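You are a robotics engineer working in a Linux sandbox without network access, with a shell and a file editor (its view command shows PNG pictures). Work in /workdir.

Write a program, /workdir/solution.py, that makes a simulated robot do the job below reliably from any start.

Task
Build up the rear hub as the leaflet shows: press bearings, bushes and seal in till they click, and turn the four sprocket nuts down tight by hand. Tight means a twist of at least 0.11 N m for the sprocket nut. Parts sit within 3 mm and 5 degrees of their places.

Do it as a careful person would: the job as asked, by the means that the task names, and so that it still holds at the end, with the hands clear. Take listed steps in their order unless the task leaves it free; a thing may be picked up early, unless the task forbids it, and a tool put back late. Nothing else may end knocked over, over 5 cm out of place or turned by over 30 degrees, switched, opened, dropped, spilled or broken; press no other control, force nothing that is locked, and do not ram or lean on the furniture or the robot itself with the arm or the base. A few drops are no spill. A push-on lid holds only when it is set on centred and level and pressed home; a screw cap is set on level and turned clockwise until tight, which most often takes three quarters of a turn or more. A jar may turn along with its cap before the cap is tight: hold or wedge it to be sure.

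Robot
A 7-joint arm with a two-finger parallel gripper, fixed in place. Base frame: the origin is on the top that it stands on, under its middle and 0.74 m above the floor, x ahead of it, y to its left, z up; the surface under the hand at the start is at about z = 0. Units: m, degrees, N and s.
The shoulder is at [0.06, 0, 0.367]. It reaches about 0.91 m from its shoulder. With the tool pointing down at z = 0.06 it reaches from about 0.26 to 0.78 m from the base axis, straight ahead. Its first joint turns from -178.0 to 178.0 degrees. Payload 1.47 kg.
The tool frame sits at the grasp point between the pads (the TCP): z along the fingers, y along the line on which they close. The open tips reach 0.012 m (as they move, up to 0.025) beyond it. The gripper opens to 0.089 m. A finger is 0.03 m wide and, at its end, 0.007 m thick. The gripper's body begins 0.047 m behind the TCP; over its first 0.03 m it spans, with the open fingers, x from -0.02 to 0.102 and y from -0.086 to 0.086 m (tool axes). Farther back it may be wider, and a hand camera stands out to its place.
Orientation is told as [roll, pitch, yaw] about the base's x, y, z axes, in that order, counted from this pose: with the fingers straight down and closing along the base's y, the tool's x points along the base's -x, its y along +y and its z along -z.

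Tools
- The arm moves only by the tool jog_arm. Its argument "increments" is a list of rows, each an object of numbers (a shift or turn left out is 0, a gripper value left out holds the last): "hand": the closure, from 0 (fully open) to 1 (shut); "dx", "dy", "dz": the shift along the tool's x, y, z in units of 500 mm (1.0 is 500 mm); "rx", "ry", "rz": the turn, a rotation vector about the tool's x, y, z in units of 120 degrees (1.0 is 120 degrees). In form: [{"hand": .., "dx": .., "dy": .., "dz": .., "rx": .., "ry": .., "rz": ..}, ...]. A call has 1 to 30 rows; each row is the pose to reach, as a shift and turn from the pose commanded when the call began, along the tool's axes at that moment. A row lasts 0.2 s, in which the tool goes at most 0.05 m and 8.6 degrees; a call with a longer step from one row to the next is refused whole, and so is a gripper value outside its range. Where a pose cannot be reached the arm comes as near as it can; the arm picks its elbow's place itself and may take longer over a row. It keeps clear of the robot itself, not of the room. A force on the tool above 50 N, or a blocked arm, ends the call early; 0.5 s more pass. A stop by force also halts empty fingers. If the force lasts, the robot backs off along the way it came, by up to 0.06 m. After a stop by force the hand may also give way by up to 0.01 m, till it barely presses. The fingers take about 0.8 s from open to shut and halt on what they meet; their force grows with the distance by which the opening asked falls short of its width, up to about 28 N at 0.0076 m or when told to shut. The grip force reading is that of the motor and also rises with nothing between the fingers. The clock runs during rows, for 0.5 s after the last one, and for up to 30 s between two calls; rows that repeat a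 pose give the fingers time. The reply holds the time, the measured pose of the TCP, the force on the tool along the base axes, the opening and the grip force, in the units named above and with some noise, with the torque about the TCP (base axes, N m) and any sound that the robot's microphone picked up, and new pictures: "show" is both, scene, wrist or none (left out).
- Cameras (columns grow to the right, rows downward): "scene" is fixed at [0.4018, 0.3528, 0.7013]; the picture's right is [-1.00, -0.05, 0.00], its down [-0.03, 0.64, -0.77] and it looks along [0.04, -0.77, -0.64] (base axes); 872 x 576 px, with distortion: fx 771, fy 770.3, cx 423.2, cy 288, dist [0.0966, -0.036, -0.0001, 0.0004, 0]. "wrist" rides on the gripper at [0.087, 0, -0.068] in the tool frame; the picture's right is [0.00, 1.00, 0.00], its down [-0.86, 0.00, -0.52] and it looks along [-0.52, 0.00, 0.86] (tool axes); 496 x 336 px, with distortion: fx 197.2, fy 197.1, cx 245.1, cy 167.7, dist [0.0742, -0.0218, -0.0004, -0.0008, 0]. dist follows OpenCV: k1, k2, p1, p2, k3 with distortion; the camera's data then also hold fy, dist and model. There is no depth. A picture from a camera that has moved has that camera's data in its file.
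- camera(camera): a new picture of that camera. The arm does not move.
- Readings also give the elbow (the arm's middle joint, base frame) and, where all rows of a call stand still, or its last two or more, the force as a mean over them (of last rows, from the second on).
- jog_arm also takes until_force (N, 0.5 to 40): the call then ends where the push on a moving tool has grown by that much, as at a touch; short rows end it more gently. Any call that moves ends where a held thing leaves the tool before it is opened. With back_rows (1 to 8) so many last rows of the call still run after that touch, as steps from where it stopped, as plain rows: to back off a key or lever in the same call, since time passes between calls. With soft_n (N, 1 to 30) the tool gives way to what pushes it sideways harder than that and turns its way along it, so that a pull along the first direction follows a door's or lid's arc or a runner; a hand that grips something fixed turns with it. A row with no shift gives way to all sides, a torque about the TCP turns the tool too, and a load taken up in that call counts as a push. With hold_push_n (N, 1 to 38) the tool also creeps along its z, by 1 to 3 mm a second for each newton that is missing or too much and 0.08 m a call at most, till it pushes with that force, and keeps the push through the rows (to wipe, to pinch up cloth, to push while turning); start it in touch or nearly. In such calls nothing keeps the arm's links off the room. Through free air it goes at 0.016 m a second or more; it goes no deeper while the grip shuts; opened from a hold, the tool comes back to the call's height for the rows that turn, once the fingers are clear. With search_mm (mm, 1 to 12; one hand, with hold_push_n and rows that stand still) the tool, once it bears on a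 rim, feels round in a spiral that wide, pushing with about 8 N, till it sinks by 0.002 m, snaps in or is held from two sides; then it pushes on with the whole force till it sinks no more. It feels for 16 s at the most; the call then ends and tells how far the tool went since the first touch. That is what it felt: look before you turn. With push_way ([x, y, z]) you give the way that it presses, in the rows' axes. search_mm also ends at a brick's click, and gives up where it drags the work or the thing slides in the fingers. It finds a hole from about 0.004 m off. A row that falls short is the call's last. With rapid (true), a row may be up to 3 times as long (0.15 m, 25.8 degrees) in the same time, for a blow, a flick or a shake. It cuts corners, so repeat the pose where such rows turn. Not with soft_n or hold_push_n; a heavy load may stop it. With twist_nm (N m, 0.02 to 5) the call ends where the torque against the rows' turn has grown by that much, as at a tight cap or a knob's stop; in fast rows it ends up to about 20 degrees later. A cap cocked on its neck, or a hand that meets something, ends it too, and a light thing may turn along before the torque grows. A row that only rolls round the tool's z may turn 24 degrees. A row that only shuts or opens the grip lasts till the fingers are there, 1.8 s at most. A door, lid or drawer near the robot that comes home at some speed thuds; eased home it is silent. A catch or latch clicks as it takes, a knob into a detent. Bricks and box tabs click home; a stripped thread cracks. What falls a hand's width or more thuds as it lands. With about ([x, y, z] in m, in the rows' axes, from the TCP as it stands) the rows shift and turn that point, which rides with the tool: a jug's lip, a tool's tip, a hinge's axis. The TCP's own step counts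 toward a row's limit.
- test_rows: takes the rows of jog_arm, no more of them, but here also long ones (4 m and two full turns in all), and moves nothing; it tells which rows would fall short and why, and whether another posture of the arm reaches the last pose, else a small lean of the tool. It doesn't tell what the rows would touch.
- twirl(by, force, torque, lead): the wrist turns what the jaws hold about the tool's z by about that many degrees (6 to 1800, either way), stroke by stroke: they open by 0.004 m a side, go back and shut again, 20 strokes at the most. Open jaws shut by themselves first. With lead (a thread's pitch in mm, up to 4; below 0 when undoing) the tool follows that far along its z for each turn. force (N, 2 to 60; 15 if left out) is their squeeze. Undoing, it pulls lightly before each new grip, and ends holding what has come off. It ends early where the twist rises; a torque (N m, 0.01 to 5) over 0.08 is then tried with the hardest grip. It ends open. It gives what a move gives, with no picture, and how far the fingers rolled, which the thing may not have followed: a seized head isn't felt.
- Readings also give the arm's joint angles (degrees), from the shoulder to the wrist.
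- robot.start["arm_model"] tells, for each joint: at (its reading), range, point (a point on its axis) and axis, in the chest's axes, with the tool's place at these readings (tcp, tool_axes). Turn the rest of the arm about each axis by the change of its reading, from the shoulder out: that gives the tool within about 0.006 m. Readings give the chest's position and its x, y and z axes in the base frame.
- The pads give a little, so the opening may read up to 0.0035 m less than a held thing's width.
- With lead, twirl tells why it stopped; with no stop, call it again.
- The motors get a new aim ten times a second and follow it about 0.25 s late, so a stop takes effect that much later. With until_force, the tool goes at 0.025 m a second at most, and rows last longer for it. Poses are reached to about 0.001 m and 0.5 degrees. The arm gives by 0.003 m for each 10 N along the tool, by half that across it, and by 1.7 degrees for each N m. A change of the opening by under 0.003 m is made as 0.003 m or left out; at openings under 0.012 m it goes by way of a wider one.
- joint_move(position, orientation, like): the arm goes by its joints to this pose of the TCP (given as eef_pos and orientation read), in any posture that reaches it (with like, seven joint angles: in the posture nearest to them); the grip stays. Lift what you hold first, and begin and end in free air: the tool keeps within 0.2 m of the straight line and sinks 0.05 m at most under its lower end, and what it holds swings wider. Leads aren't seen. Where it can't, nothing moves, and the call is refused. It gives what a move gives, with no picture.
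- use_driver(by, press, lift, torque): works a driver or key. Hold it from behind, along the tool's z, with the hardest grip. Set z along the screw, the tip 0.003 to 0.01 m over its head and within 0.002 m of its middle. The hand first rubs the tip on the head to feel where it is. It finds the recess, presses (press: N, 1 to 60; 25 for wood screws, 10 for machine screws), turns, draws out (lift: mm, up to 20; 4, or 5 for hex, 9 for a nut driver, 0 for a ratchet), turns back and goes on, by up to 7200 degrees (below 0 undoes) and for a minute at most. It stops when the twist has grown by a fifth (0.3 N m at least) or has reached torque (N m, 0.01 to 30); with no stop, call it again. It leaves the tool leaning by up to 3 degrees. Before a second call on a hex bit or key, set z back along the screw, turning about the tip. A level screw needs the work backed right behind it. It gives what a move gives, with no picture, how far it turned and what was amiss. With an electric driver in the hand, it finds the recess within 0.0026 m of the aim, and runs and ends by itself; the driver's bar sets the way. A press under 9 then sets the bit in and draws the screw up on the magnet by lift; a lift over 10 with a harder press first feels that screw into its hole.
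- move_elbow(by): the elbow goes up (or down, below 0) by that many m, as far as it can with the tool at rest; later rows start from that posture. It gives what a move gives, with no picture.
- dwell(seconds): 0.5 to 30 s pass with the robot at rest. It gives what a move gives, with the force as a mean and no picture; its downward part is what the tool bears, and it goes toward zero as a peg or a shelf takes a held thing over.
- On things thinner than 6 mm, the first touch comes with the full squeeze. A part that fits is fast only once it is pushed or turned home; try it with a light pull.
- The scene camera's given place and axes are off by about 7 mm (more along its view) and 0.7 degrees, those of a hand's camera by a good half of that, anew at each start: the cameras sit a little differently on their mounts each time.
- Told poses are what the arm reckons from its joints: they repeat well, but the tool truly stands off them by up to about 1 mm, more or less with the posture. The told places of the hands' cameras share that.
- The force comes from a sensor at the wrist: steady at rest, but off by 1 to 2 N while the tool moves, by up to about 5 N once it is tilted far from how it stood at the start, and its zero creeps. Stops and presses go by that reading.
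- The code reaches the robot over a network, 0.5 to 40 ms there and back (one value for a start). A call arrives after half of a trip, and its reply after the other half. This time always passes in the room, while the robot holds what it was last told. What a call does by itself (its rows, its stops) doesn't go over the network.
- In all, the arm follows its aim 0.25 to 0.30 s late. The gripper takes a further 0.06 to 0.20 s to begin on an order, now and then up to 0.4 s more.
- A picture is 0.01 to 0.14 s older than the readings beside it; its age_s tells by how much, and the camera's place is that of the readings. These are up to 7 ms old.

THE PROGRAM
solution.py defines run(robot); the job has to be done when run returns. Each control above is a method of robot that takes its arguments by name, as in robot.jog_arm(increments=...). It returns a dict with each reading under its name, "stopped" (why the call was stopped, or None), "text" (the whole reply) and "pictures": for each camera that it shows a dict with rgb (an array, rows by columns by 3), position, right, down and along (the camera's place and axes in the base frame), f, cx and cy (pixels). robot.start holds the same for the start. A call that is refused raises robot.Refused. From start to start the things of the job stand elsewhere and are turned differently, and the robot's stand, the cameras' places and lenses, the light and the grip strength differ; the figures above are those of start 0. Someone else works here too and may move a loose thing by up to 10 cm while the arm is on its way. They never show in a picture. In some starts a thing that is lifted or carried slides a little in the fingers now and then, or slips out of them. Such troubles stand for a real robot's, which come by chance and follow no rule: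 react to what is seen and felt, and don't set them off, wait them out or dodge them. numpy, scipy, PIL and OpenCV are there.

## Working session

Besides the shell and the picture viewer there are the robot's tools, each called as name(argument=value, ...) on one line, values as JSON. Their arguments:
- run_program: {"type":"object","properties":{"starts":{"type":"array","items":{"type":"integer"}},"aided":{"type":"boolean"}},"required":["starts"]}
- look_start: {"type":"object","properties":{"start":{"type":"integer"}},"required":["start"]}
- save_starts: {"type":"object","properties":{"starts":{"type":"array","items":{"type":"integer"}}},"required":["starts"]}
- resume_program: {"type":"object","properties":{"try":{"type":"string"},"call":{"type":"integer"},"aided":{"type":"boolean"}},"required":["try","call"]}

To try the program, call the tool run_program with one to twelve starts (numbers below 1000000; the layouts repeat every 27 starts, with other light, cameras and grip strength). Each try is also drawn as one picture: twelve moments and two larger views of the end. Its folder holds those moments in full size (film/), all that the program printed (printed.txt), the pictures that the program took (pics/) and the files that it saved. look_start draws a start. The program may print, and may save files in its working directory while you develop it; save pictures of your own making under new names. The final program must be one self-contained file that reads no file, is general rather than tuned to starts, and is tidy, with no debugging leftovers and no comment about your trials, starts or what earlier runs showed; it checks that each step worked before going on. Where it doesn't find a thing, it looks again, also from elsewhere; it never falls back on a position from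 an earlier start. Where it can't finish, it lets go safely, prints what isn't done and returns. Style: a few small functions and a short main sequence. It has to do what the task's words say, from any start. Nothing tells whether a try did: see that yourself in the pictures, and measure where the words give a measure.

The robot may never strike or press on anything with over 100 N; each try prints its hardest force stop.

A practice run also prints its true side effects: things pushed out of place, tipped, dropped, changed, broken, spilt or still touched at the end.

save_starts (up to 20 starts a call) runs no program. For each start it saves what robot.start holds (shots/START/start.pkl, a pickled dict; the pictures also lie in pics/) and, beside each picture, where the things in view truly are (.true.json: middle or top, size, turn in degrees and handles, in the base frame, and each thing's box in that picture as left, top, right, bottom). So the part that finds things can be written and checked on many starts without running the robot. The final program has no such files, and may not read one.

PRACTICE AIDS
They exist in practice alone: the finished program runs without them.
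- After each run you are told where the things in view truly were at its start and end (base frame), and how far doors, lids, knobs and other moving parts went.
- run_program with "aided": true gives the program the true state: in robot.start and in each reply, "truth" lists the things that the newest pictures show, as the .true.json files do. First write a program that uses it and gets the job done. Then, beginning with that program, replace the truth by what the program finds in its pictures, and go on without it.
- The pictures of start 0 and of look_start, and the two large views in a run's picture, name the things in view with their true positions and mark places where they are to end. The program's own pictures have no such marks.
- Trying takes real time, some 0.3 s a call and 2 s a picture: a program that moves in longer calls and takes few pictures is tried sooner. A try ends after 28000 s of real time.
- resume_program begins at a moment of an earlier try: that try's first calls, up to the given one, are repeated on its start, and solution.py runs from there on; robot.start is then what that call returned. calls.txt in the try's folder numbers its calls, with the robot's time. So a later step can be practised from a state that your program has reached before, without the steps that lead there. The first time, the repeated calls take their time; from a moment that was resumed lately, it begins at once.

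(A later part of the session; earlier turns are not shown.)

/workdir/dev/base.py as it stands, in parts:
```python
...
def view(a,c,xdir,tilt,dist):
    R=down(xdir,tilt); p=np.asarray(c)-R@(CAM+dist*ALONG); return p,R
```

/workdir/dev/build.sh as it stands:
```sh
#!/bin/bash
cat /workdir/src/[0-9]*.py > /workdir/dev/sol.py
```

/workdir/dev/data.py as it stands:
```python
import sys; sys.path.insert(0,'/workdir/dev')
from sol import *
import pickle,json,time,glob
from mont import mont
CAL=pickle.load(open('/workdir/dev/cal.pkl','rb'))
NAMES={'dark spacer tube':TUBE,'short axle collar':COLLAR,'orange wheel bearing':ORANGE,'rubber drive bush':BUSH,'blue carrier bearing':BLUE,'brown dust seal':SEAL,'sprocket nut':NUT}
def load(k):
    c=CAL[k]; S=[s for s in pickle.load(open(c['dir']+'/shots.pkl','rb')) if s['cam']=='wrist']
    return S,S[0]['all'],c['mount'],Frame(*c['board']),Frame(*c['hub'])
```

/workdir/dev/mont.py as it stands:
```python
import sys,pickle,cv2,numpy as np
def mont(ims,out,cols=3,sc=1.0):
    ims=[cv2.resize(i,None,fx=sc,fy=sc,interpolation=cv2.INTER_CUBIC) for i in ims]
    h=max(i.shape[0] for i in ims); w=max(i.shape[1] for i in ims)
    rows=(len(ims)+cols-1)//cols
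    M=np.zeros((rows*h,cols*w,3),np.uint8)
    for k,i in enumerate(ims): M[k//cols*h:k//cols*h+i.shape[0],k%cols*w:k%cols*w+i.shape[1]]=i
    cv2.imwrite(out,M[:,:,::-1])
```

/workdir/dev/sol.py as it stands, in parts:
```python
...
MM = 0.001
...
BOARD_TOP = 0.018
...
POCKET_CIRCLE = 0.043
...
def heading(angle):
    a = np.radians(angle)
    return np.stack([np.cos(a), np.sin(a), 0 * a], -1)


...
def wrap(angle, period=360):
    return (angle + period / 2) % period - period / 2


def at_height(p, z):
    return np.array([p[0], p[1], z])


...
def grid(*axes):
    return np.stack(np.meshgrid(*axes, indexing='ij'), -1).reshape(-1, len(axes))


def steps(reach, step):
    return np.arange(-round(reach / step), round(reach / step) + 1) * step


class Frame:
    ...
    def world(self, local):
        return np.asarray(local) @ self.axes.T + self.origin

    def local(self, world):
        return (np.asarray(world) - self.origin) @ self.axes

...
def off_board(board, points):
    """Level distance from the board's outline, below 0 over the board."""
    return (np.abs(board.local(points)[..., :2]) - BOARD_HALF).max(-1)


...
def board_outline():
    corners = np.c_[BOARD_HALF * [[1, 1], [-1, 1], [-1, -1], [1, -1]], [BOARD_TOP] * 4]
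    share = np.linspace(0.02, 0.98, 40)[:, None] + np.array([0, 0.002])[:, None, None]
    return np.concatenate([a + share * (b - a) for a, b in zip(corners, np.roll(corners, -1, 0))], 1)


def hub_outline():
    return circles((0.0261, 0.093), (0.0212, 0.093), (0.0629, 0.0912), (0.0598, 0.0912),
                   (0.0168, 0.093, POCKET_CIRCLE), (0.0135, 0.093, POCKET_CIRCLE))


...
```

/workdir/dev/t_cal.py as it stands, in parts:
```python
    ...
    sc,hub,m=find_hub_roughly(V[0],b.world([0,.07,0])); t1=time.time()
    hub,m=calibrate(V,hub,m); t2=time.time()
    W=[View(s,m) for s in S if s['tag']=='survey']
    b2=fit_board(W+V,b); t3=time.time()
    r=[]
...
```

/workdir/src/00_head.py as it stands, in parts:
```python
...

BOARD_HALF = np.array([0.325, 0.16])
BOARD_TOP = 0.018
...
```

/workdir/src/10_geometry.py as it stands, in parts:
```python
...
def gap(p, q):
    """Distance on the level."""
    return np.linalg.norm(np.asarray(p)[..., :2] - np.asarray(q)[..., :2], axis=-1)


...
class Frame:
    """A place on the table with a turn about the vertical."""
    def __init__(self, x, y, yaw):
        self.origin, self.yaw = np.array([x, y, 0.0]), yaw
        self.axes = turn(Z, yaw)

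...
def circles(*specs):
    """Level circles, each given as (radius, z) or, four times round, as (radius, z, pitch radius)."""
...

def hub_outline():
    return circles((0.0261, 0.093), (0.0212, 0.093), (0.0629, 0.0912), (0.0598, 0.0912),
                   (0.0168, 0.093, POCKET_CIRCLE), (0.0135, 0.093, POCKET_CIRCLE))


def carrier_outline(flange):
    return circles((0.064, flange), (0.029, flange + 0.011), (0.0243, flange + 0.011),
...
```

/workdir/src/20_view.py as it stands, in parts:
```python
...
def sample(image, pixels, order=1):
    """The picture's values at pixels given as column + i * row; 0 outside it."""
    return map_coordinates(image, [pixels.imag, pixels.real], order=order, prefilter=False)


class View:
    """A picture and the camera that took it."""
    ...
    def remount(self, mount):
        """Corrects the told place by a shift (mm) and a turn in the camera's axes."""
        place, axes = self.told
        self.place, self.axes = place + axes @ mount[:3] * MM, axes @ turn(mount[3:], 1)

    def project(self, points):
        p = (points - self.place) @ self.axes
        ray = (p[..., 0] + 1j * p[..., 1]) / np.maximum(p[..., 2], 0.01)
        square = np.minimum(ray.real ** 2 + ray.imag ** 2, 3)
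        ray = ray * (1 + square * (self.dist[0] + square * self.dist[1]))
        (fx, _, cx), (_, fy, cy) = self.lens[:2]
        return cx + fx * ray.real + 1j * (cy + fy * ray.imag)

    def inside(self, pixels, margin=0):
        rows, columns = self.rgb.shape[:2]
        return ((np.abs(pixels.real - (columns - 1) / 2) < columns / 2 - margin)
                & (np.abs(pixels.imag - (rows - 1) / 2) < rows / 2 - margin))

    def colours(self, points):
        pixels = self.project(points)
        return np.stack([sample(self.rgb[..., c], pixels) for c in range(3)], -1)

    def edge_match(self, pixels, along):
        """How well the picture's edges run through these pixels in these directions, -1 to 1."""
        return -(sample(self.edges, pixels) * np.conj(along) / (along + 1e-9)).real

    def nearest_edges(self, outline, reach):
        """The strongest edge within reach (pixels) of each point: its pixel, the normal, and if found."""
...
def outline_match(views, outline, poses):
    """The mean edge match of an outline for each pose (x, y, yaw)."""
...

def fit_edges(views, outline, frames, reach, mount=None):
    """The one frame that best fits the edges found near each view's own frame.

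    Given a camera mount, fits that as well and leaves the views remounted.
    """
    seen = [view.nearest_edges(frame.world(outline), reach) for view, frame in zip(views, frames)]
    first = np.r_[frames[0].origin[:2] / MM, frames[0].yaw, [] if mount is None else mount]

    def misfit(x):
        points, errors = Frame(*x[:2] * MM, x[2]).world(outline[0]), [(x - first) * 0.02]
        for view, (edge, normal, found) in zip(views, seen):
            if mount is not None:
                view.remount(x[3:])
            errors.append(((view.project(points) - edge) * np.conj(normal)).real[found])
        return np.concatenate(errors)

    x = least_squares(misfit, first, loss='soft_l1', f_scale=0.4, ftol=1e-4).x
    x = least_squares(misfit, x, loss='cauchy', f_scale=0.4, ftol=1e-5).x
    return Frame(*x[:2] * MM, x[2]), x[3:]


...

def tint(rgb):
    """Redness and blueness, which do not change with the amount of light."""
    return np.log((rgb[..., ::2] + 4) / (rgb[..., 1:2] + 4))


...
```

View /workdir/v/a.png

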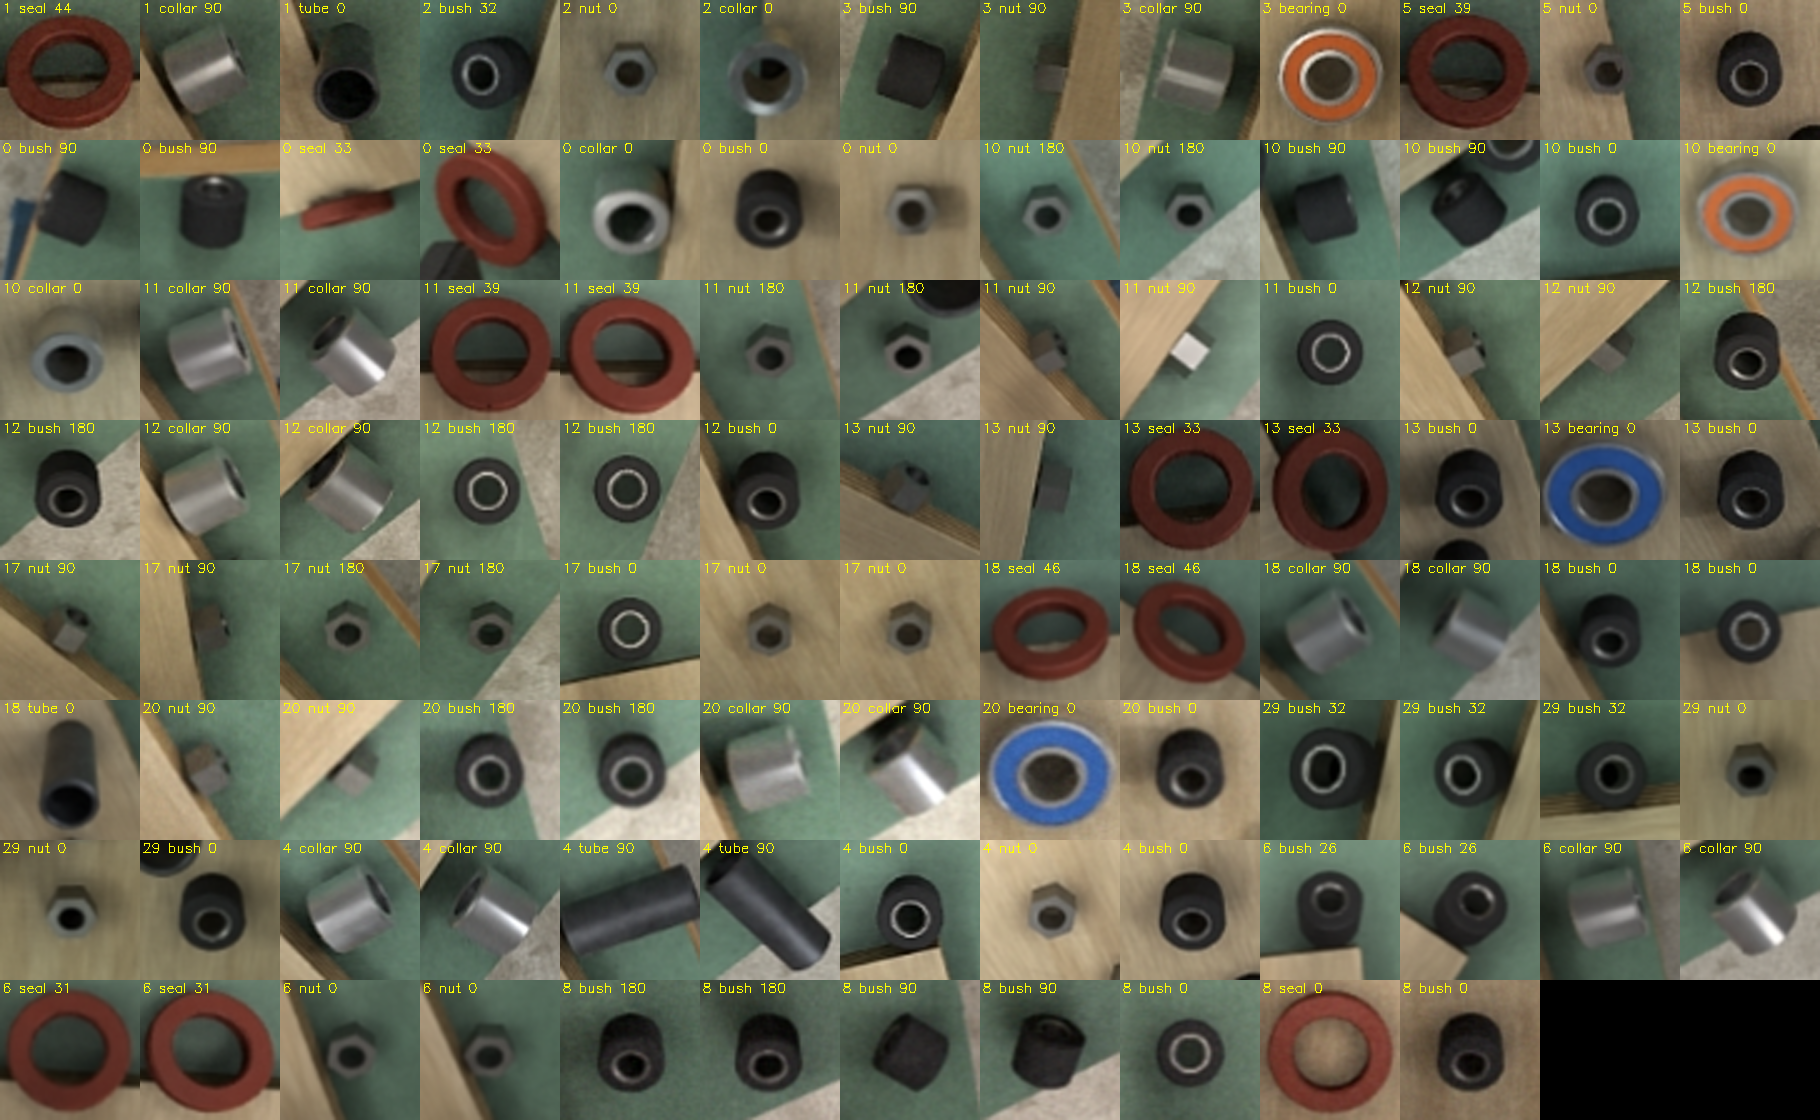

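```bash
cd /workdir/dev; cat > /tmp/a.py <<'E'
import sys; sys.path.insert(0,'/workdir/dev')
from data import *
from collections import defaultdict
D=defaultdict(list)
for k in CAL:
    S,T,m,b,hub=load(k)
    for s in S:
        if s['tag']!='survey': continue
        v=View(s,m)
        def col(P):
            u=v.project(P); ok=v.inside(u,3)&((u.imag<200)|(abs(u.real-248)<70)); return v.colours(P[ok])
        w=col(b.world(grid(steps(.3,.005),steps(.06,.005)-.09,[.018]))); g=col(b.world(grid(steps(.3,.005),steps(.008,.002)-.18,[0])))
        if len(w)<50 or len(g)<20: continue
        wt=np.median(tint(w),0); wl=np.median(w.mean(1))
        D['wood abs'].append(np.r_[wt,wl]); D['green'].append(np.r_[np.median(tint(g),0)-wt,np.median(g.mean(1))/wl]); D['wood sd'].append(np.r_[np.percentile(abs(tint(w)-wt),80,axis=0),0])
        for t in T:
            K=NAMES.get(t['name'])
            if K and t['tilt']in(0,180):
                c=col(np.array(t['centre'])+Z*K.height/2+heading(np.arange(0,360,30))*(K.radius*.55+K.bore*.45))
                if len(c)>8: D[K.name+(' tab' if t['foot_top_z'][0]<.01 else '')].append(np.r_[np.median(tint(c),0)-wt,np.median(c.mean(1))/wl])
np.set_printoptions(precision=2,suppress=True)
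for n,d in D.items(): print('%-20s'%n,len(d),*np.percentile(d,[2,50,98],axis=0).T)
st=pickle.load(open('/workdir/shots/7/start.pkl','rb'))
ims=[st['pictures']['scene']['rgb'][0:240,350:590]]
for k in (4,2,8): ims.append(pickle.load(open(f'/workdir/shots/{k}/start.pkl','rb'))['pictures']['scene']['rgb'][0:240,{4:80,2:280,8:300}[k]:][:,:240])
mont(ims,'/workdir/v/a.png',4,2)
E
python /tmp/a.py
```

```text
wood abs             64 [0.05 0.11 0.15] [-0.3  -0.22 -0.18] [111.79 139.13 186.47]
green                64 [-0.33 -0.31 -0.29] [0.05 0.07 0.08] [0.63 0.81 0.93]
wood sd              64 [0.01 0.02 0.06] [0.02 0.03 0.06] [0. 0. 0.]
sprocket nut         102 [-0.1  -0.07 -0.03] [0.07 0.14 0.18] [0.44 0.68 1.32]
drive bush           82 [-0.11 -0.09 -0.07] [0.16 0.19 0.22] [0.27 0.34 0.4 ]
spacer tube tab      1 [-0.18 -0.18 -0.18] [0.17 0.17 0.17] [0.53 0.53 0.53]
orange bearing       31 [0.39 0.49 0.52] [-0.33 -0.24 -0.18] [0.73 0.86 0.99]
blue bearing         32 [-0.66 -0.58 -0.52] [0.66 0.71 0.76] [0.62 0.72 0.86]
drive bush tab       15 [-0.12 -0.1  -0.09] [0.17 0.19 0.2 ] [0.33 0.36 0.41]
axle collar          14 [-0.12 -0.11 -0.06] [0.17 0.19 0.24] [0.68 1.12 1.88]
spacer tube          24 [-0.15 -0.06 -0.04] [0.09 0.16 0.2 ] [0.35 0.52 0.7 ]
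dust seal            16 [0.39 0.55 0.6 ] [-0.    0.02  0.06] [0.47 0.61 0.7 ]
axle collar tab      2 [-0.11 -0.11 -0.1 ] [0.19 0.19 0.2 ] [0.98 1.23 1.49]
sprocket nut tab     9 [-0.13 -0.11 -0.1 ] [0.14 0.16 0.19] [0.6  0.89 1.43]
```

View /workdir/v/a.png

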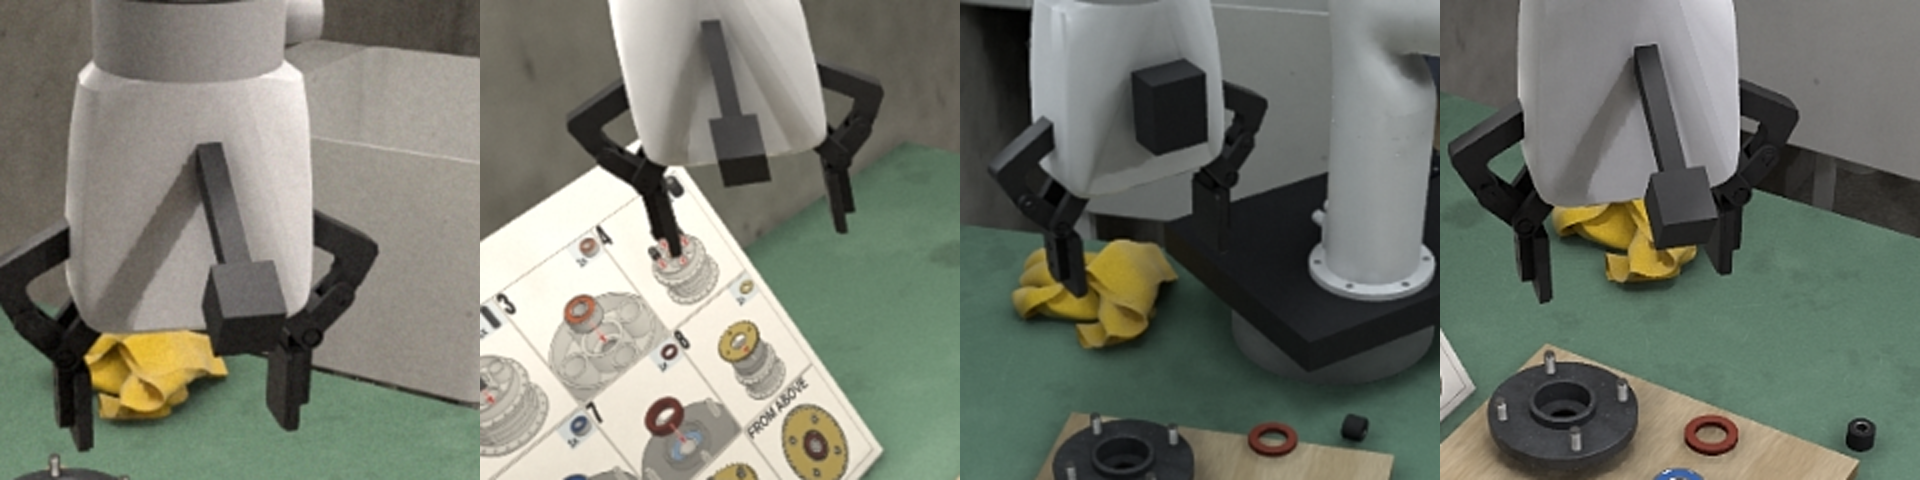

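```bash
cd /workdir/src; cat > 25_parts.py <<'E'
# ---------------------------------------------------------------- finding the small parts

Part = namedtuple('Part', 'kind centre axis score')

# Tints of the coloured parts, taken relative to the board's wood.
TINTS = {'orange': (0.49, -0.24), 'blue': (-0.58, 0.71), 'brown': (0.55, 0.02)}
TABLE_TINT = np.array([-0.31, 0.07])


def ramp(value, low, high):
    return np.clip((value - low) / (high - low), 0, 1)


def blur(image, sigma):
    return cv2.GaussianBlur(np.float32(image), (0, 0), sigma)


def grown(mask, pixels):
    return cv2.dilate(np.uint8(mask), np.ones((2 * pixels + 1,) * 2, np.uint8)) > 0


def hull_mask(view, points):
    """The pixels that the convex hull of these points covers."""
    mask = np.zeros(view.rgb.shape[:2], np.uint8)
    points = points[(points - view.place) @ view.axes[:, 2] > 0.02]
    if len(points) > 2:
        pixels = view.project(points)
        cv2.fillConvexPoly(mask, cv2.convexHull(np.int32(np.c_[pixels.real, pixels.imag].round())), 1)
    return mask > 0


def ground_points(view, z):
    """Where each pixel's ray meets the level z."""
    rows, columns = view.rgb.shape[:2]
    pixels = grid(np.arange(rows), np.arange(columns))[:, None, ::-1].astype(np.float32)
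    rays = np.c_[cv2.undistortPoints(pixels, view.lens, view.dist)[:, 0], np.ones(len(pixels))] @ view.axes.T
    return (view.place + rays * (view.place[2] - z) / np.maximum(-rays[:, 2:], 0.05)).reshape(rows, columns, 3)


def on_bench(board, spots, sure):
    """Which spots lie within the hull of those that surely show the board or the table."""
    cells = np.int32(board.local(spots)[..., :2] / MM + 600).clip(0, 1199)
    plan = np.zeros((1200, 1200), np.uint8)
    if sure.any():
        cv2.fillConvexPoly(plan, cv2.convexHull(cells[sure]), 1)
    return plan[cells[..., 1], cells[..., 0]] > 0


class Evidence:
    """For each look of part, how much each pixel of a view speaks for it (1) or against it (-1)."""

    def __init__(self, view, board, hidden):
        self.view, self.board = view, board
        low = ground_points(view, 0)
        top = off_board(board, ground_points(view, BOARD_TOP)) < 0
        wooden = top | (off_board(board, low) < 0)
        rgb = blur(view.rgb, 0.6)
        tints, light = tint(rgb), rgb.mean(2)
        wood = np.median(tints[top & ~hidden], 0) if (top & ~hidden).sum() > 500 else np.array([0.11, -0.22])
        tints -= wood
        green = (np.linalg.norm(tints - TABLE_TINT, axis=2) < 0.08) & ~hidden & (off_board(board, low) < 0.2)
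        green = ~grown(~green, 1)
        self.known = ~grown(hidden | ~on_bench(board, low, green | wooden), 1)

        share = np.clip(tints @ TABLE_TINT / (TABLE_TINT @ TABLE_TINT),
                        1 - ramp(blur(wooden, 2), 0, 0.4), 1 - ramp(blur(wooden, 2), 0.6, 1))
        strange = np.linalg.norm(tints - share[..., None] * TABLE_TINT, axis=2)
        plain = (strange < 0.05) & self.known
        ratio = light / np.where(wooden, self.usual(light, plain & top), self.usual(light, plain & ~wooden))
        foreign = ramp(strange, 0.04, 0.12)
        coloured = {look: ramp(np.linalg.norm(tints - tone, axis=2), 0.4, 0.25) for look, tone in TINTS.items()}
        colour = np.max(list(coloured.values()), 0)
        grey = foreign * ramp(np.linalg.norm(tints - [-0.1, 0.19], axis=2), 0.3, 0.2)
        shaded = np.where(top, 0.4, 0.25) * ramp(ratio, 0.85, 0.6)
        self.maps = {look: np.maximum(share, 0.6 * foreign * (1 - colour)) for look, share in coloured.items()}
        self.maps['black'] = np.maximum(grey, shaded) * ramp(light / self.usual(light, plain & top), 0.75, 0.45)
        self.maps['steel'] = np.maximum(grey, shaded)
        self.maps = {look: np.float32((2 * m - 1) * self.known) for look, m in self.maps.items()}
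        self.ratio = light / self.usual(light, plain & top)

    @staticmethod
    def usual(light, mask):
        """The brightness of the masked surface round each pixel."""
        weight = cv2.blur(np.float32(mask), (61, 61))
        overall = np.median(light[mask]) if mask.any() else 130
        return (cv2.blur(light * mask, (61, 61)) + 0.02 * overall) / (weight + 0.02)


E
cat > 28_hand.py <<'E'
# ---------------------------------------------------------------- the hand's shape

OPEN = 0.0888
CAMERA = np.array([0.087, 0, -0.068])
SIGHT = np.array([-0.517, 0, 0.856])


def tip_reach(width):
    """How far the fingertips stand out beyond the TCP at this opening."""
    return np.sqrt(0.055 ** 2 - (width / 2 - 0.0089) ** 2) - 0.030


def finger_shape(width):
    """Points on the two fingers and their links, in the tool's frame."""
    points = [(x * half, width / 2 + y * thick, tip_reach(width) - back)
              for back, half, thick in ((0, 0.015, 0.007), (0.008, 0.015, 0.007), (0.016, 0.015, 0.008),
                                        (0.026, 0.015, 0.010), (0.036, 0.016, 0.018), (0.046, 0.017, 0.029),
                                        (0.055, 0.017, 0.042), (0.07, 0.017, 0.042))
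              for x in (-1, -0.5, 0, 0.5, 1) for y in (0, 0.5, 1)]
    return np.array([points, np.multiply(points, [1, -1, 1])])


def block(half_x, half_y, backs, x=0.0):
    return grid(x + np.linspace(-half_x, half_x, 4), np.linspace(-half_y, half_y, 5), -np.array(backs))


BODY_SHAPE = np.concatenate([block(0.02, 0.038, [0.047]), block(0.03, 0.045, [0.077, 0.1]),
                             block(0.038, 0.045, [0.125, 0.15, 0.18, 0.21]), block(0.045, 0.05, [0.24, 0.28, 0.31]),
                             block(0.016, 0.016, [0.057, 0.097], x=0.088)])


E
cd ../dev; ./build.sh; cat >> data.py <<'E'
def drum(c,r,z0,z1): return np.concatenate([at_height(c,z)+r*heading(np.arange(0,360,15)) for z in (z0,z1)])
def hid(v,s,T):
    g=lambda n:[t for t in T if n in t['name']][0]['centre']
    H=[s['p']+f@s['R'].T for f in finger_shape(s['width'])]
    H=[f[i:i+30] for f in H for i in range(0,len(f)-15,15)]
    H+=[drum(g('rear hub'),.08,.018,.093),drum(g('sprocket carrier'),.066,.018,.06),drum(g('gold'),.082,.018,.038),grid([-.14,.14],[-.12,.22],[.06,.1]),drum([.06,0,0],.1,0,.06)]
    return grown(np.any([hull_mask(v,h) for h in H],0),2)
E
cat > /tmp/a.py <<'E'
import sys; sys.path.insert(0,'/workdir/dev')
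from data import *
ims=[]
for k,i in ((3,1),(13,0),(17,2),(12,3)):
    S,T,m,b,hub=load(k); s=[s for s in S if s['tag']=='survey'][i]
    v=View(s,m); t=time.time(); e=Evidence(v,b,hid(v,s,T)); print(time.time()-t)
    g=lambda m: np.uint8(127+127*m)
    ims+=[s['rgb'],np.dstack([g(e.maps['steel'])]*3),np.dstack([g(e.maps['black'])]*3),np.dstack([g(e.maps[c]) for c in('orange','brown','blue')])]
mont(ims,'/workdir/v/a.png',4)
E
python /tmp/a.py
```

```text
0.1369342803955078
0.12749505043029785
0.12821078300476074
0.12338829040527344
```

View /workdir/v/a.png

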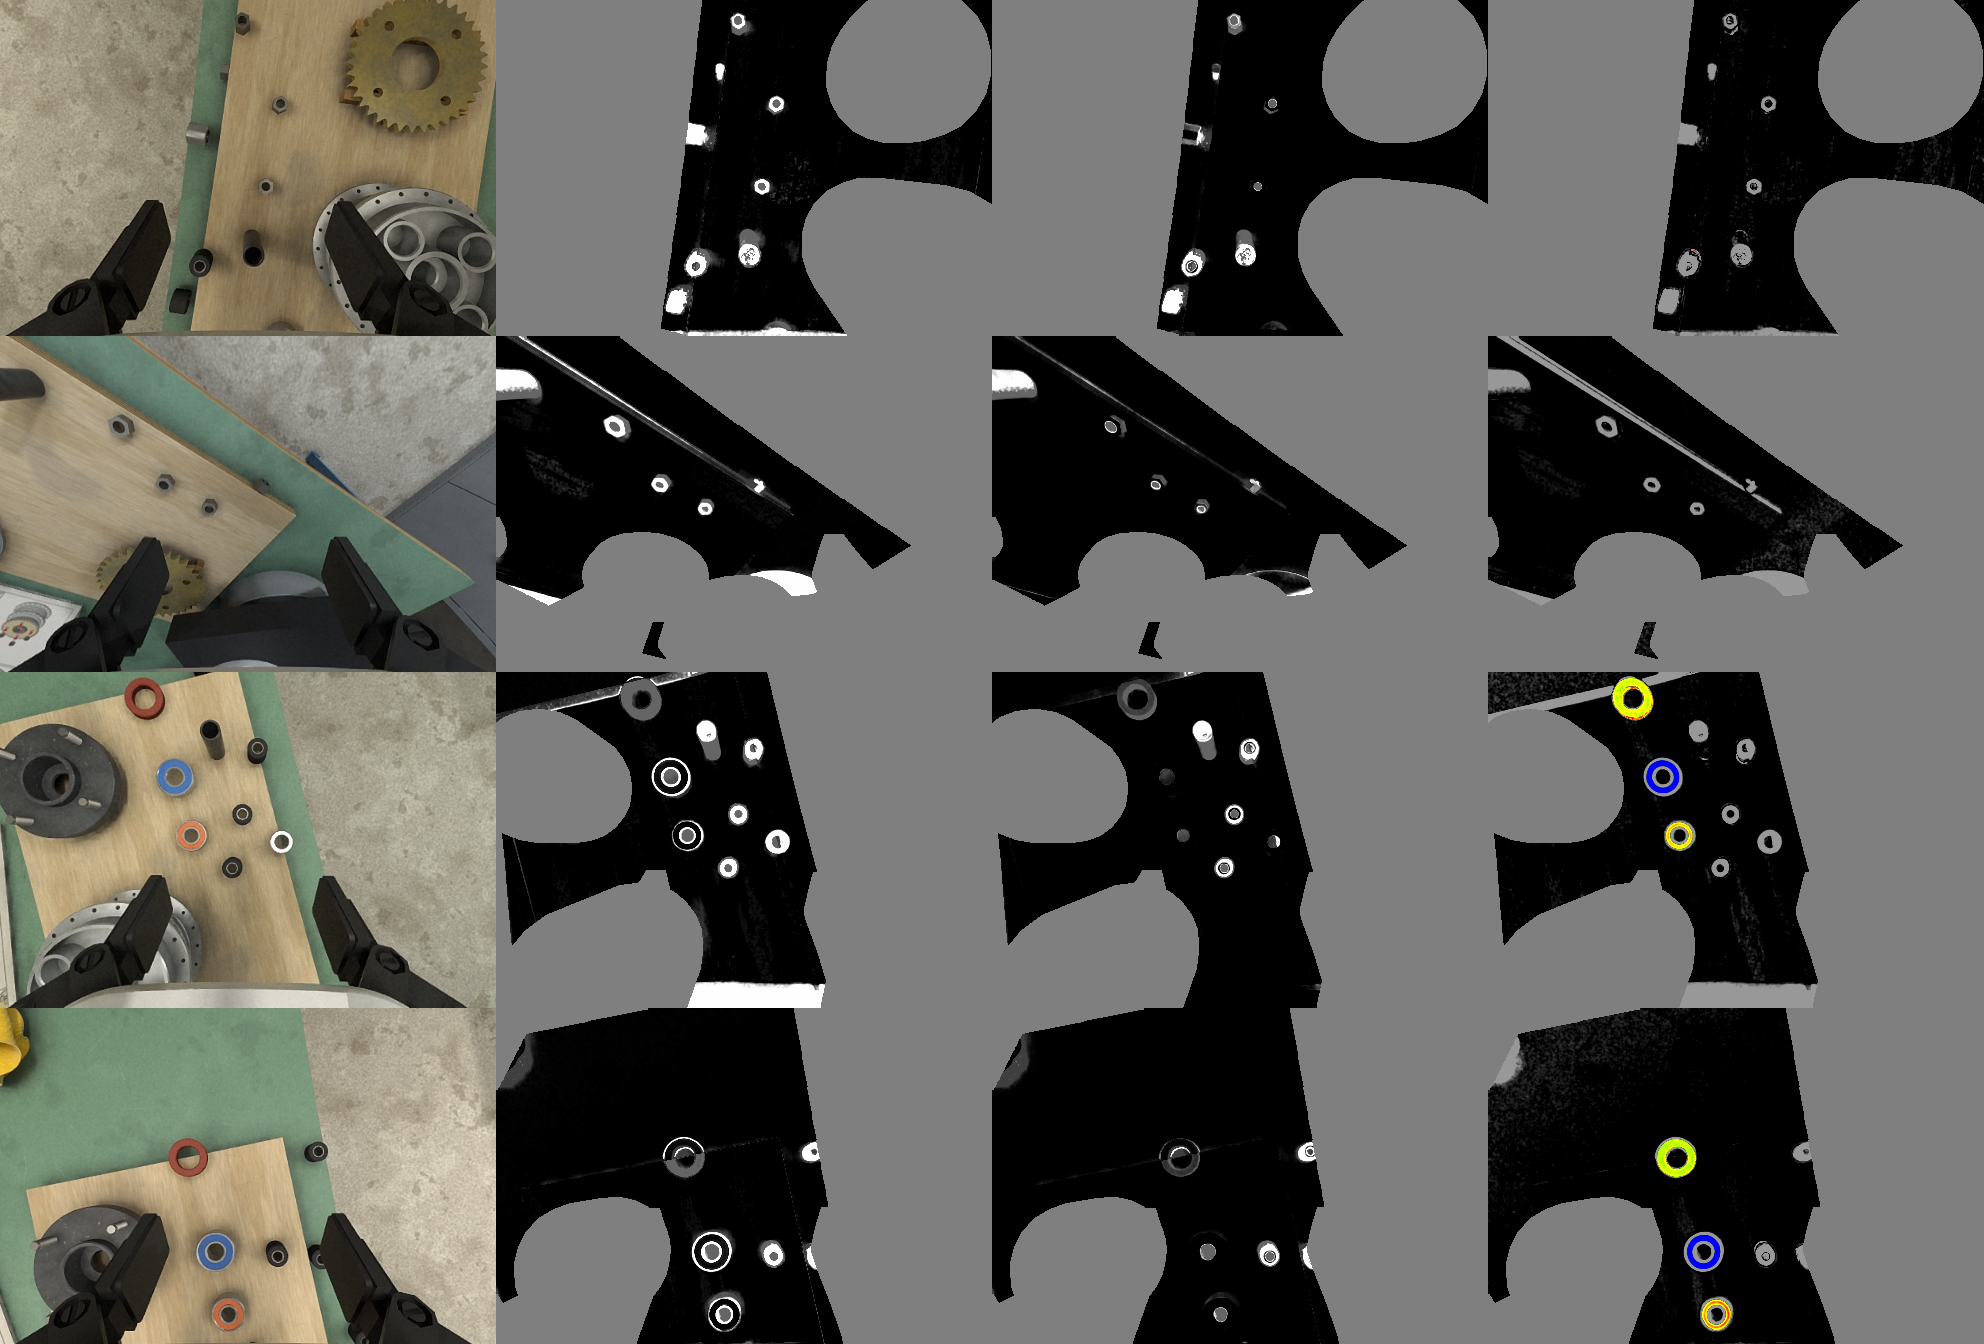

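```bash
cd /workdir/dev; cat > /tmp/a.py <<'E'
import sys; sys.path.insert(0,'/workdir/dev')
from data import *
for k in CAL:
    S,T,m,b,hub=load(k); V=[View(s,m) for s in S]
    o=board_outline(); r=[]
    for e,n in enumerate((Y,-X,-Y,X)):
        sh=steps(.03,.0005); sc=[]
        for d in sh:
            P=b.world(o[:,e*40:e*40+40]+d*n); t=0;c=0
            for v in V:
                u,a=v.project(P); 
                ua=v.project(P[0]+n*.003); ub=v.project(P[0]-n*.003)
                R=np.log(v.rgb[...,0]+4)-np.log(v.rgb[...,1]+4) if not hasattr(v,'R') else v.R; v.R=R
                t+=(v.edge_match(u,a-u)*(sample(R,ub)>0.03)).sum(); c+=v.inside(u).sum()
            sc.append(t/c)
        sc=np.array(sc); r.append('%5.1f(%.2f)'%(sh[sc.argmax()]*1e3,sc.max()))
    g=lambda n:[t for t in T if n in t['name']][0]
    print(k,*r,'yaw',round(wrap(b.yaw-g('gold')['yaw']),1),b.local(g('gold')['centre'])[:2].round(3),b.local(g('sprocket carrier')['centre'])[:2].round(3))
E
python /tmp/a.py
```

```text
1  -0.5(0.66)  -0.5(0.85)   0.0(0.67)  -9.5(0.60) yaw 0.5 [-0.219  0.05 ] [0.216 0.075]
2 -30.0(0.05) -28.0(0.00)   1.0(0.21)   6.5(0.04) yaw -1.5 [-0.224  0.045] [0.21  0.082]
3  -4.0(0.12)  -6.5(0.04) -30.0(0.11) -21.0(0.10) yaw 0.1 [-0.22  0.05] [0.216 0.074]
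5  -0.5(0.59)   0.5(0.80)   0.0(0.74) -10.5(0.82) yaw 0.4 [-0.221  0.05 ] [0.214 0.075]
0  -3.0(0.08) -12.0(0.09)  -0.5(0.19)  -4.0(0.18) yaw 0.1 [-0.21  0.05] [0.225 0.076]
10  -1.0(0.24) -12.5(0.42)  -2.0(0.47)  -1.0(0.64) yaw -0.4 [-0.211  0.047] [0.223 0.077]
11  -0.5(0.54) -11.0(0.72)   0.0(0.68)   0.0(0.70) yaw 0.2 [-0.209  0.05 ] [0.225 0.075]
12  -0.5(0.42) -10.0(0.77)   0.5(0.75)   0.0(0.61) yaw 0.4 [-0.209  0.048] [0.225 0.073]
13  -0.5(0.29)  -0.5(0.61)  -1.5(0.32)  -9.5(0.51) yaw 0.7 [-0.219  0.053] [0.216 0.074]
17  -0.5(0.49)  -1.0(0.66)  -1.0(0.60)  -9.5(0.54) yaw 0.4 [-0.219  0.052] [0.216 0.074]
18  -0.5(0.53) -11.5(0.62)   0.0(0.67)   0.0(0.66) yaw 0.1 [-0.209  0.05 ] [0.225 0.075]
20   0.0(0.44)   0.0(0.73)   0.5(0.78)  -9.5(0.76) yaw 0.0 [-0.22  0.05] [0.215 0.075]
29 -20.0(0.08) -25.0(0.03)   0.0(0.15)   0.0(0.04) yaw -0.1 [-0.22   0.049] [0.214 0.074]
4  -0.5(0.52)  -1.0(0.76)   0.0(0.75) -10.0(0.66) yaw 0.0 [-0.219  0.05 ] [0.215 0.076]
6  -0.5(0.48) -10.0(0.71)   0.0(0.65)  -0.5(0.74) yaw -0.2 [-0.211  0.049] [0.224 0.075]
8  -0.5(0.53)  -1.5(0.75)   0.5(0.68)  -8.0(0.71) yaw 0.6 [-0.216  0.052] [0.218 0.075]
```

```bash
cd /workdir/dev; sed -i 's/BOARD_HALF = np.array(\[0.325, 0.16\])/BOARD_HALF = np.array([0.3198, 0.1598])/' ../src/00_head.py; ./build.sh; python - <<'E'
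s=open('t_cal.py').read()
s=s.replace("    b2=fit_board","    for px in (3,2,1.5,1.2): hub,m=fit_edges(V+W,hub_outline(),[hub]*7,px,m)\n    b2=fit_board")
open('t_cal.py','w').write(s)
E
python t_cal.py | cut -c1-150; python /tmp/a.py
```

```text
1 0.68 [ 0.7 -0.4] 0.5 [ 2.7  1.1  4.7 -0.7  0.3 -0.1] board [13. -5.] -0.5 [((0.85), [1.5, -0.2], (0.5)), ((0.82), [0.6, -0.3], (0.5))] t 2.2 0.2 0.4
2 0.69 [-0.  -0.6] -1.2 [ 3.9  3.7  7.   0.3 -0.6  1.3] board [18. 12.] -0.3 [((0.71), [0.2, -0.6], (-1.4)), ((0.97), [0.5, -0.5], (-1.0))] t 2.2 0.2 
3 0.72 [-0.8 -0.5] -0.2 [-1.5  4.5  1.8  0.1  0.1 -0.3] board [-2. 18.] 0.8 [((0.69), [1.2, -0.2], (0.3)), ((0.95), [-0.9, -0.4], (-0.2))] t 2.3 0.2 0
5 0.70 [ 0.3 -0.1] 0.4 [-2.4 -2.4 -3.8 -0.1  0.8 -0.2] board [-12.   1.] 0.5 [((0.82), [0.2, -0.5], (0.5)), ((0.83), [0.2, 0.1], (0.4))] t 2.3 0.2 0.4
0 0.67 [ 1.2 -0.9] -0.5 [ 0.2 -0.7  3.4 -0.3 -0.5  0.5] board [44.  3.] 1.3 [((0.69), [0.6, -1.4], (0.2)), ((0.96), [0.8, -0.6], (0.2))] t 2.1 0.2 0.4
10 0.73 [0.4 0. ] 0.4 [-1.5  0.9 -6.6  0.2  0.5  0.2] board [-14. -10.] -0.9 [((0.71), [1.0, -0.4], (0.3))] t 2.1 0.2 0.4 0.2
11 0.70 [-0.7  0.4] 0.2 [ 1.5  0.7 -3.8  0.1  0.4 -0.2] board [-16.  -2.] 1.2 [((0.71), [0.1, 0.4], (0.1))] t 2.1 0.2 0.4 0.2
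12 0.73 [-0.5  0.7] -0.1 [ 0.6  0.4 -0.3 -0.4  0.   0. ] board [ 0. 30.] 1.5 [((0.74), [0.3, 1.5], (0.5)), ((0.88), [-0.6, 0.8], (0.5))] t 2.2 0.2 0.4
13 0.73 [ 0.4 -0.6] -0.2 [-0.7  2.8  1.6 -0.4  0.3  0.3] board [-3.  8.] 0.2 [((0.65), [0.6, -0.1], (0.1))] t 2.0 0.2 0.4 0.2
17 0.72 [ 0.6 -0.5] 0.1 [  1.5   0.4 -11.1   0.    0.   -0.3] board [ -5. -13.] -0.9 [((0.68), [1.0, -0.6], (0.3))] t 2.1 0.2 0.4 0.2
18 0.69 [0.  0.2] 0.1 [  2.3  -1.4 -13.2  -0.5   0.2   0.3] board [34. -6.] 1.1 [((0.73), [0.4, 0.3], (0.3)), ((0.82), [-0.3, 0.8], (0.1))] t 1.9 0.2 
20 0.71 [ 0.8 -0.2] -0.3 [-3.6  3.5  6.5 -0.1  0.3  0.1] board [-15.   5.] 0.0 [((0.69), [0.7, -0.4], (0.1))] t 2.0 0.2 0.4 0.2
29 0.70 [-0.4 -0.4] -0.2 [-0.9  5.3  0.6 -0.3 -0.3 -0.1] board [ 7. -7.] 0.8 [((0.69), [-0.2, -0.8], (-0.0)), ((0.96), [-0.4, -0.3], (-0.2))] t 2.0 0.
4 0.74 [-0.8  0.3] 0.1 [ 0.8 -0.9 -0.6 -0.2  0.2 -0.5] board [-11.   2.] -0.9 [((0.71), [-0.1, -0.7], (0.1))] t 2.0 0.2 0.4 0.2
6 0.69 [-0.2 -0.5] -0.1 [-0.6 -0.8 -0.8  0.3  0.1  0.2] board [43. -5.] 0.9 [((0.71), [0.1, -0.5], (-0.1)), ((0.86), [-0.4, -0.5], (-0.1))] t 2.0 0.2 
8 0.70 [-0.7  0.7] 0.4 [ 0.5 -2.8  1.6  0.   0.2 -0.2] board [-14. -10.] 0.4 [((0.69), [-0.5, -0.2], (0.5)), ((0.83), [-1.1, 0.3], (0.4))] t 2.0 0.2 0
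1   0.0(0.69)   0.5(0.88)   0.0(0.74)   0.5(0.73) yaw 0.5 [-0.215  0.051] [0.221 0.074]
2 -30.0(0.06) -27.5(0.01)   2.5(0.21) -24.5(0.05) yaw -1.3 [-0.218  0.046] [0.217 0.08 ]
3  -4.0(0.18)  -3.0(0.12)  -1.0(0.14) -13.0(0.10) yaw -0.2 [-0.216  0.05 ] [0.22  0.076]
5   0.0(0.59)   0.0(0.80)   0.0(0.71)   0.0(0.83) yaw 0.5 [-0.216  0.05 ] [0.22  0.075]
0  -2.0(0.08)  -2.0(0.11)  -1.0(0.16)  -3.5(0.19) yaw 0.3 [-0.214  0.051] [0.221 0.075]
10  -1.5(0.33)  -2.5(0.44)  -0.5(0.59)   0.0(0.69) yaw 0.1 [-0.215  0.049] [0.22  0.074]
11  -0.5(0.55)  -0.5(0.72)   0.0(0.65)   0.0(0.70) yaw 0.2 [-0.214  0.051] [0.22  0.075]
12   0.0(0.45)  -0.5(0.77)   0.0(0.78)   0.0(0.62) yaw 0.5 [-0.214  0.049] [0.221 0.073]
13   0.0(0.28)  -1.0(0.65)   0.0(0.49)  -0.5(0.61) yaw 0.2 [-0.216  0.051] [0.219 0.076]
17  -0.5(0.52)  -1.0(0.65)   0.0(0.67)   0.5(0.65) yaw 0.1 [-0.215  0.051] [0.22  0.074]
18  -0.5(0.54)  -1.5(0.61)   0.0(0.68)   0.0(0.64) yaw 0.1 [-0.214  0.05 ] [0.221 0.075]
20   0.0(0.45)  -0.5(0.71)   0.0(0.76)   0.0(0.74) yaw 0.0 [-0.215  0.051] [0.22  0.075]
29 -19.5(0.08) -25.5(0.02)  -1.0(0.16) -27.0(0.10) yaw -0.2 [-0.216  0.049] [0.219 0.075]
4  -0.5(0.53)  -0.5(0.77)   0.0(0.76)   0.0(0.66) yaw 0.1 [-0.214  0.051] [0.22  0.076]
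6   0.0(0.55)   0.0(0.71)   0.0(0.71)   0.0(0.75) yaw -0.1 [-0.215  0.05 ] [0.22  0.075]
8   0.0(0.56)   0.0(0.79)   0.0(0.72)   0.5(0.77) yaw 0.4 [-0.214  0.051] [0.221 0.076]
```

```bash
cd /workdir/src; python - <<'E'
s=open('20_view.py').read()
a=s.index("def fit_edges(")
b=s.index("def tint(")
s=s[:a]+'''def edge_errors(views, outline, frames, reach):
    """Finds the edges near each view's own frame; gives their misfit as a function of a common pose."""
    seen = [view.nearest_edges(frame.world(outline), reach) for view, frame in zip(views, frames)]

    def errors(pose):
        points = Frame(*pose).world(outline[0])
        return np.concatenate([((view.project(points) - edge) * np.conj(normal)).real[found]
                               for view, (edge, normal, found) in zip(views, seen)])
    return errors


def best_fit(errors, first, scale):
    """Robust least squares, held lightly to the first guess."""
    x = np.zeros(len(first))
    for loss in ('soft_l1', 'cauchy'):
        x = least_squares(lambda x: np.r_[errors(first + x * scale), 0.02 * x], x,
                          loss=loss, f_scale=0.4, ftol=1e-5).x
    return first + x * scale


def snap(views, outline, frame):
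    for reach in (2.5, 1.5, 1.2):
        frame = Frame(*best_fit(edge_errors(views, outline, [frame] * len(views), reach), frame.pose, [MM, MM, 1]))
    return frame


def find_outline(views, outline, centre, reach, yaws=steps(45, 5)[1:]):
    """Searches round a centre for a thing with fourfold symmetry; gives the match and its frame."""
    spots = grid(steps(reach, 0.002), steps(reach, 0.002), [0]) + at_height(centre, 0)
    round_middle = np.abs(gap(outline[0], Z) - gap(outline[1], Z)) < 1e-9
    spots = spots[np.argsort(-outline_match(views, outline[:, round_middle][:, ::2], spots))[:40]]
    poses = np.concatenate([spots + [0, 0, yaw] for yaw in yaws])
    frame = snap(views, outline, Frame(*poses[outline_match(views, outline, poses).argmax()]))
    return outline_match(views, outline, frame.pose[None])[0], frame


def find_hub_roughly(view, centre):
    """Finds the hub before the camera is calibrated; gives the match, its frame and a first mount."""
    trials = []
    for shift in steps(15, 5):
        mount = np.r_[Z * shift, 0, 0, 0]
        view.remount(mount)
        trials.append((*find_outline([view], HUB_OUTLINE, centre, 0.11), mount))
    return max(trials, key=lambda trial: trial[0])


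def fit_board(views, board):
    """Refines the board's frame by its edges in the wrist camera's views."""
    for reach_x, reach_y, step in ((0, 0.04, 0.002), (0.08, 0.002, 0.002), (0.004, 0.004, 0.001)):
        spots = board.world(grid(steps(reach_x, step), steps(reach_y, step), [0]))
        yaws = board.yaw + (steps(3, 0.5) if reach_y > 0.01 else steps(0.25, 0.25))
        poses = np.concatenate([spots + [0, 0, yaw] for yaw in yaws])
        board = Frame(*poses[outline_match(views, BOARD_OUTLINE, poses).argmax()])
    return snap(views, BOARD_OUTLINE, board)


def calibrate(hub_views, board_views, hub, board, mount):
    """Fits the hub's and the board's frames and the wrist camera's mount to all views at once."""
    views = hub_views + board_views

    def errors(x):
        for view in views:
            view.remount(x[6:])
        return np.concatenate([term(pose) for term, pose in zip(terms, (x[:3], x[3:6]))])

    for view in views:
        view.remount(mount)
    hubs = [find_outline([view], HUB_OUTLINE, hub.origin, 0.016, hub.yaw + steps(3, 3))[1] for view in hub_views]
    for stage, reach in enumerate((2, 1.5, 4, 3, 2, 1.2)):
        terms = [edge_errors(hub_views, HUB_OUTLINE, hubs, min(reach, 2))]
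        if stage >= 2:
            board = fit_board(views, board) if stage == 2 else board
            terms.append(edge_errors(views, BOARD_OUTLINE, [board] * len(views), reach))
        x = best_fit(errors, np.r_[hub.pose, board.pose, mount], [MM, MM, 1] * 2 + [1] * 6)
        errors(x)
        hub, board, mount = Frame(*x[:3]), Frame(*x[3:6]), x[6:]
        hubs = [hub] * len(hub_views)
    return hub, board, mount


'''+s[b:]
open('20_view.py','w').write(s)
s=open('10_geometry.py').read()
s=s.replace("self.origin, self.yaw = np.array([x, y, 0.0]), yaw","self.pose, self.origin, self.yaw = np.array([x, y, yaw]), np.array([x, y, 0.0]), yaw")
s=s.replace('''def hub_outline():
    return circles((0.0261, 0.093), (0.0212, 0.093), (0.0629, 0.0912), (0.0598, 0.0912),
                   (0.0168, 0.093, POCKET_CIRCLE), (0.0135, 0.093, POCKET_CIRCLE))


''','')
s+='''BOARD_OUTLINE = board_outline()
HUB_OUTLINE = circles((0.0261, 0.093), (0.0212, 0.093), (0.0629, 0.0912), (0.0598, 0.0912),
                      (0.0168, 0.093, POCKET_CIRCLE), (0.0135, 0.093, POCKET_CIRCLE))


'''
open('10_geometry.py','w').write(s)
s=open('../dev/t_cal.py').read()
a=s.index("    hub,m=calibrate"); b=s.index("    r=[]")
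s=s[:a]+'''    W=[View(s,m) for s in S if s['tag']=='survey']; t2=time.time()
    hub,b2,m=calibrate(V,W,hub,b,m); t3=time.time()
'''+s[b:]
open('../dev/t_cal.py','w').write(s)
E
cd ../dev; ./build.sh; python t_cal.py | cut -c1-190
```

```text
1 0.68 [ 0.7 -0.4] 0.5 [ 2.7  2.   4.7 -0.4  0.3 -0.1] board [14. -5.] -0.5 [((0.85), [1.6, -0.3], (0.5)), ((0.82), [0.8, -0.5], (0.5))] t 2.0 0.0 0.5 0.2
2 0.69 [-0.1 -0.6] -0.1 [2.1 3.3 6.9 0.2 0.1 0.3] board [16. 13.] 0.9 [((0.71), [-0.1, -0.6], (-0.3)), ((0.97), [0.0, -0.7], (-0.1))] t 1.8 0.0 0.6 0.2
3 0.72 [-0.8 -0.5] -0.1 [-1.9  4.2  1.9  0.   0.2 -0.4] board [-2. 19.] 0.9 [((0.69), [1.1, -0.3], (0.3)), ((0.95), [-1.0, -0.5], (-0.1))] t 1.9 0.0 0.6 0.2
5 0.70 [ 0.3 -0.1] 0.4 [-2.3 -2.7 -3.9 -0.2  0.7 -0.2] board [-12.   1.] 0.4 [((0.82), [0.2, -0.5], (0.4)), ((0.83), [0.2, 0.1], (0.4))] t 1.9 0.0 0.5 0.2
0 0.67 [ 1.2 -0.9] -0.4 [-0.2 -0.2  3.5 -0.1 -0.3  0.5] board [43.  4.] 1.3 [((0.68), [0.5, -1.6], (0.6)), ((0.95), [0.8, -0.8], (0.3))] t 1.8 0.0 0.5 0.2
10 0.73 [0.4 0. ] 0.3 [-1.   1.5 -6.8  0.4  0.4  0.3] board [-14. -10.] -1.0 [((0.7), [1.1, -0.4], (0.1))] t 1.8 0.0 0.5 0.2
11 0.70 [-0.7  0.4] 0.3 [ 1.6  0.7 -3.8  0.1  0.4 -0.3] board [-16.  -2.] 1.3 [((0.71), [0.1, 0.4], (0.2))] t 1.8 0.0 0.5 0.1
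12 0.73 [-0.5  0.7] -0.1 [ 0.6  0.8 -0.5 -0.2  0.   0. ] board [ 1. 30.] 1.5 [((0.74), [0.3, 1.5], (0.4)), ((0.88), [-0.5, 0.8], (0.5))] t 1.8 0.0 0.5 0.2
13 0.73 [ 0.4 -0.6] -0.1 [-0.4  2.7  1.6 -0.4  0.2  0.2] board [-3.  8.] 0.2 [((0.66), [0.6, -0.1], (0.2))] t 1.8 0.0 0.6 0.2
17 0.72 [ 0.6 -0.5] 0.1 [  1.7   0.7 -11.2   0.1  -0.   -0.3] board [ -4. -13.] -0.9 [((0.68), [1.0, -0.6], (0.2))] t 1.8 0.0 0.5 0.2
18 0.69 [0.1 0.2] 0.1 [  2.6  -1.  -13.1  -0.4   0.1   0.3] board [35. -6.] 1.1 [((0.73), [0.4, 0.4], (0.2)), ((0.82), [-0.2, 0.8], (0.0))] t 1.8 0.0 0.5 0.2
20 0.71 [ 0.8 -0.2] -0.3 [-3.   3.8  6.4 -0.   0.1  0.1] board [-14.   6.] -0.0 [((0.69), [0.7, -0.3], (0.0))] t 1.8 0.0 0.5 0.2
29 0.70 [-0.4 -0.3] -0.3 [-1.3  5.4  0.3 -0.2 -0.1 -0. ] board [ 7. -7.] 0.8 [((0.7), [-0.2, -0.8], (-0.0)), ((0.96), [-0.6, -0.4], (-0.2))] t 1.8 0.0 0.5 0.2
4 0.74 [-0.8  0.3] 0.1 [ 1.  -0.5 -0.9 -0.1  0.1 -0.6] board [-10.   3.] -0.9 [((0.71), [0.0, -0.8], (0.1))] t 1.8 0.0 0.5 0.2
6 0.69 [-0.2 -0.5] -0.0 [-0.5 -0.3 -0.9  0.4  0.1  0.1] board [43. -5.] 1.0 [((0.71), [0.1, -0.4], (-0.1)), ((0.86), [-0.3, -0.5], (-0.1))] t 1.8 0.0 0.5 0.2
8 0.70 [-0.6  0.7] 0.4 [ 0.7 -2.5  1.6  0.1  0.2 -0.2] board [-13. -10.] 0.4 [((0.68), [-0.5, -0.1], (0.5)), ((0.83), [-1.0, 0.3], (0.3))] t 1.8 0.0 0.5 0.2
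```

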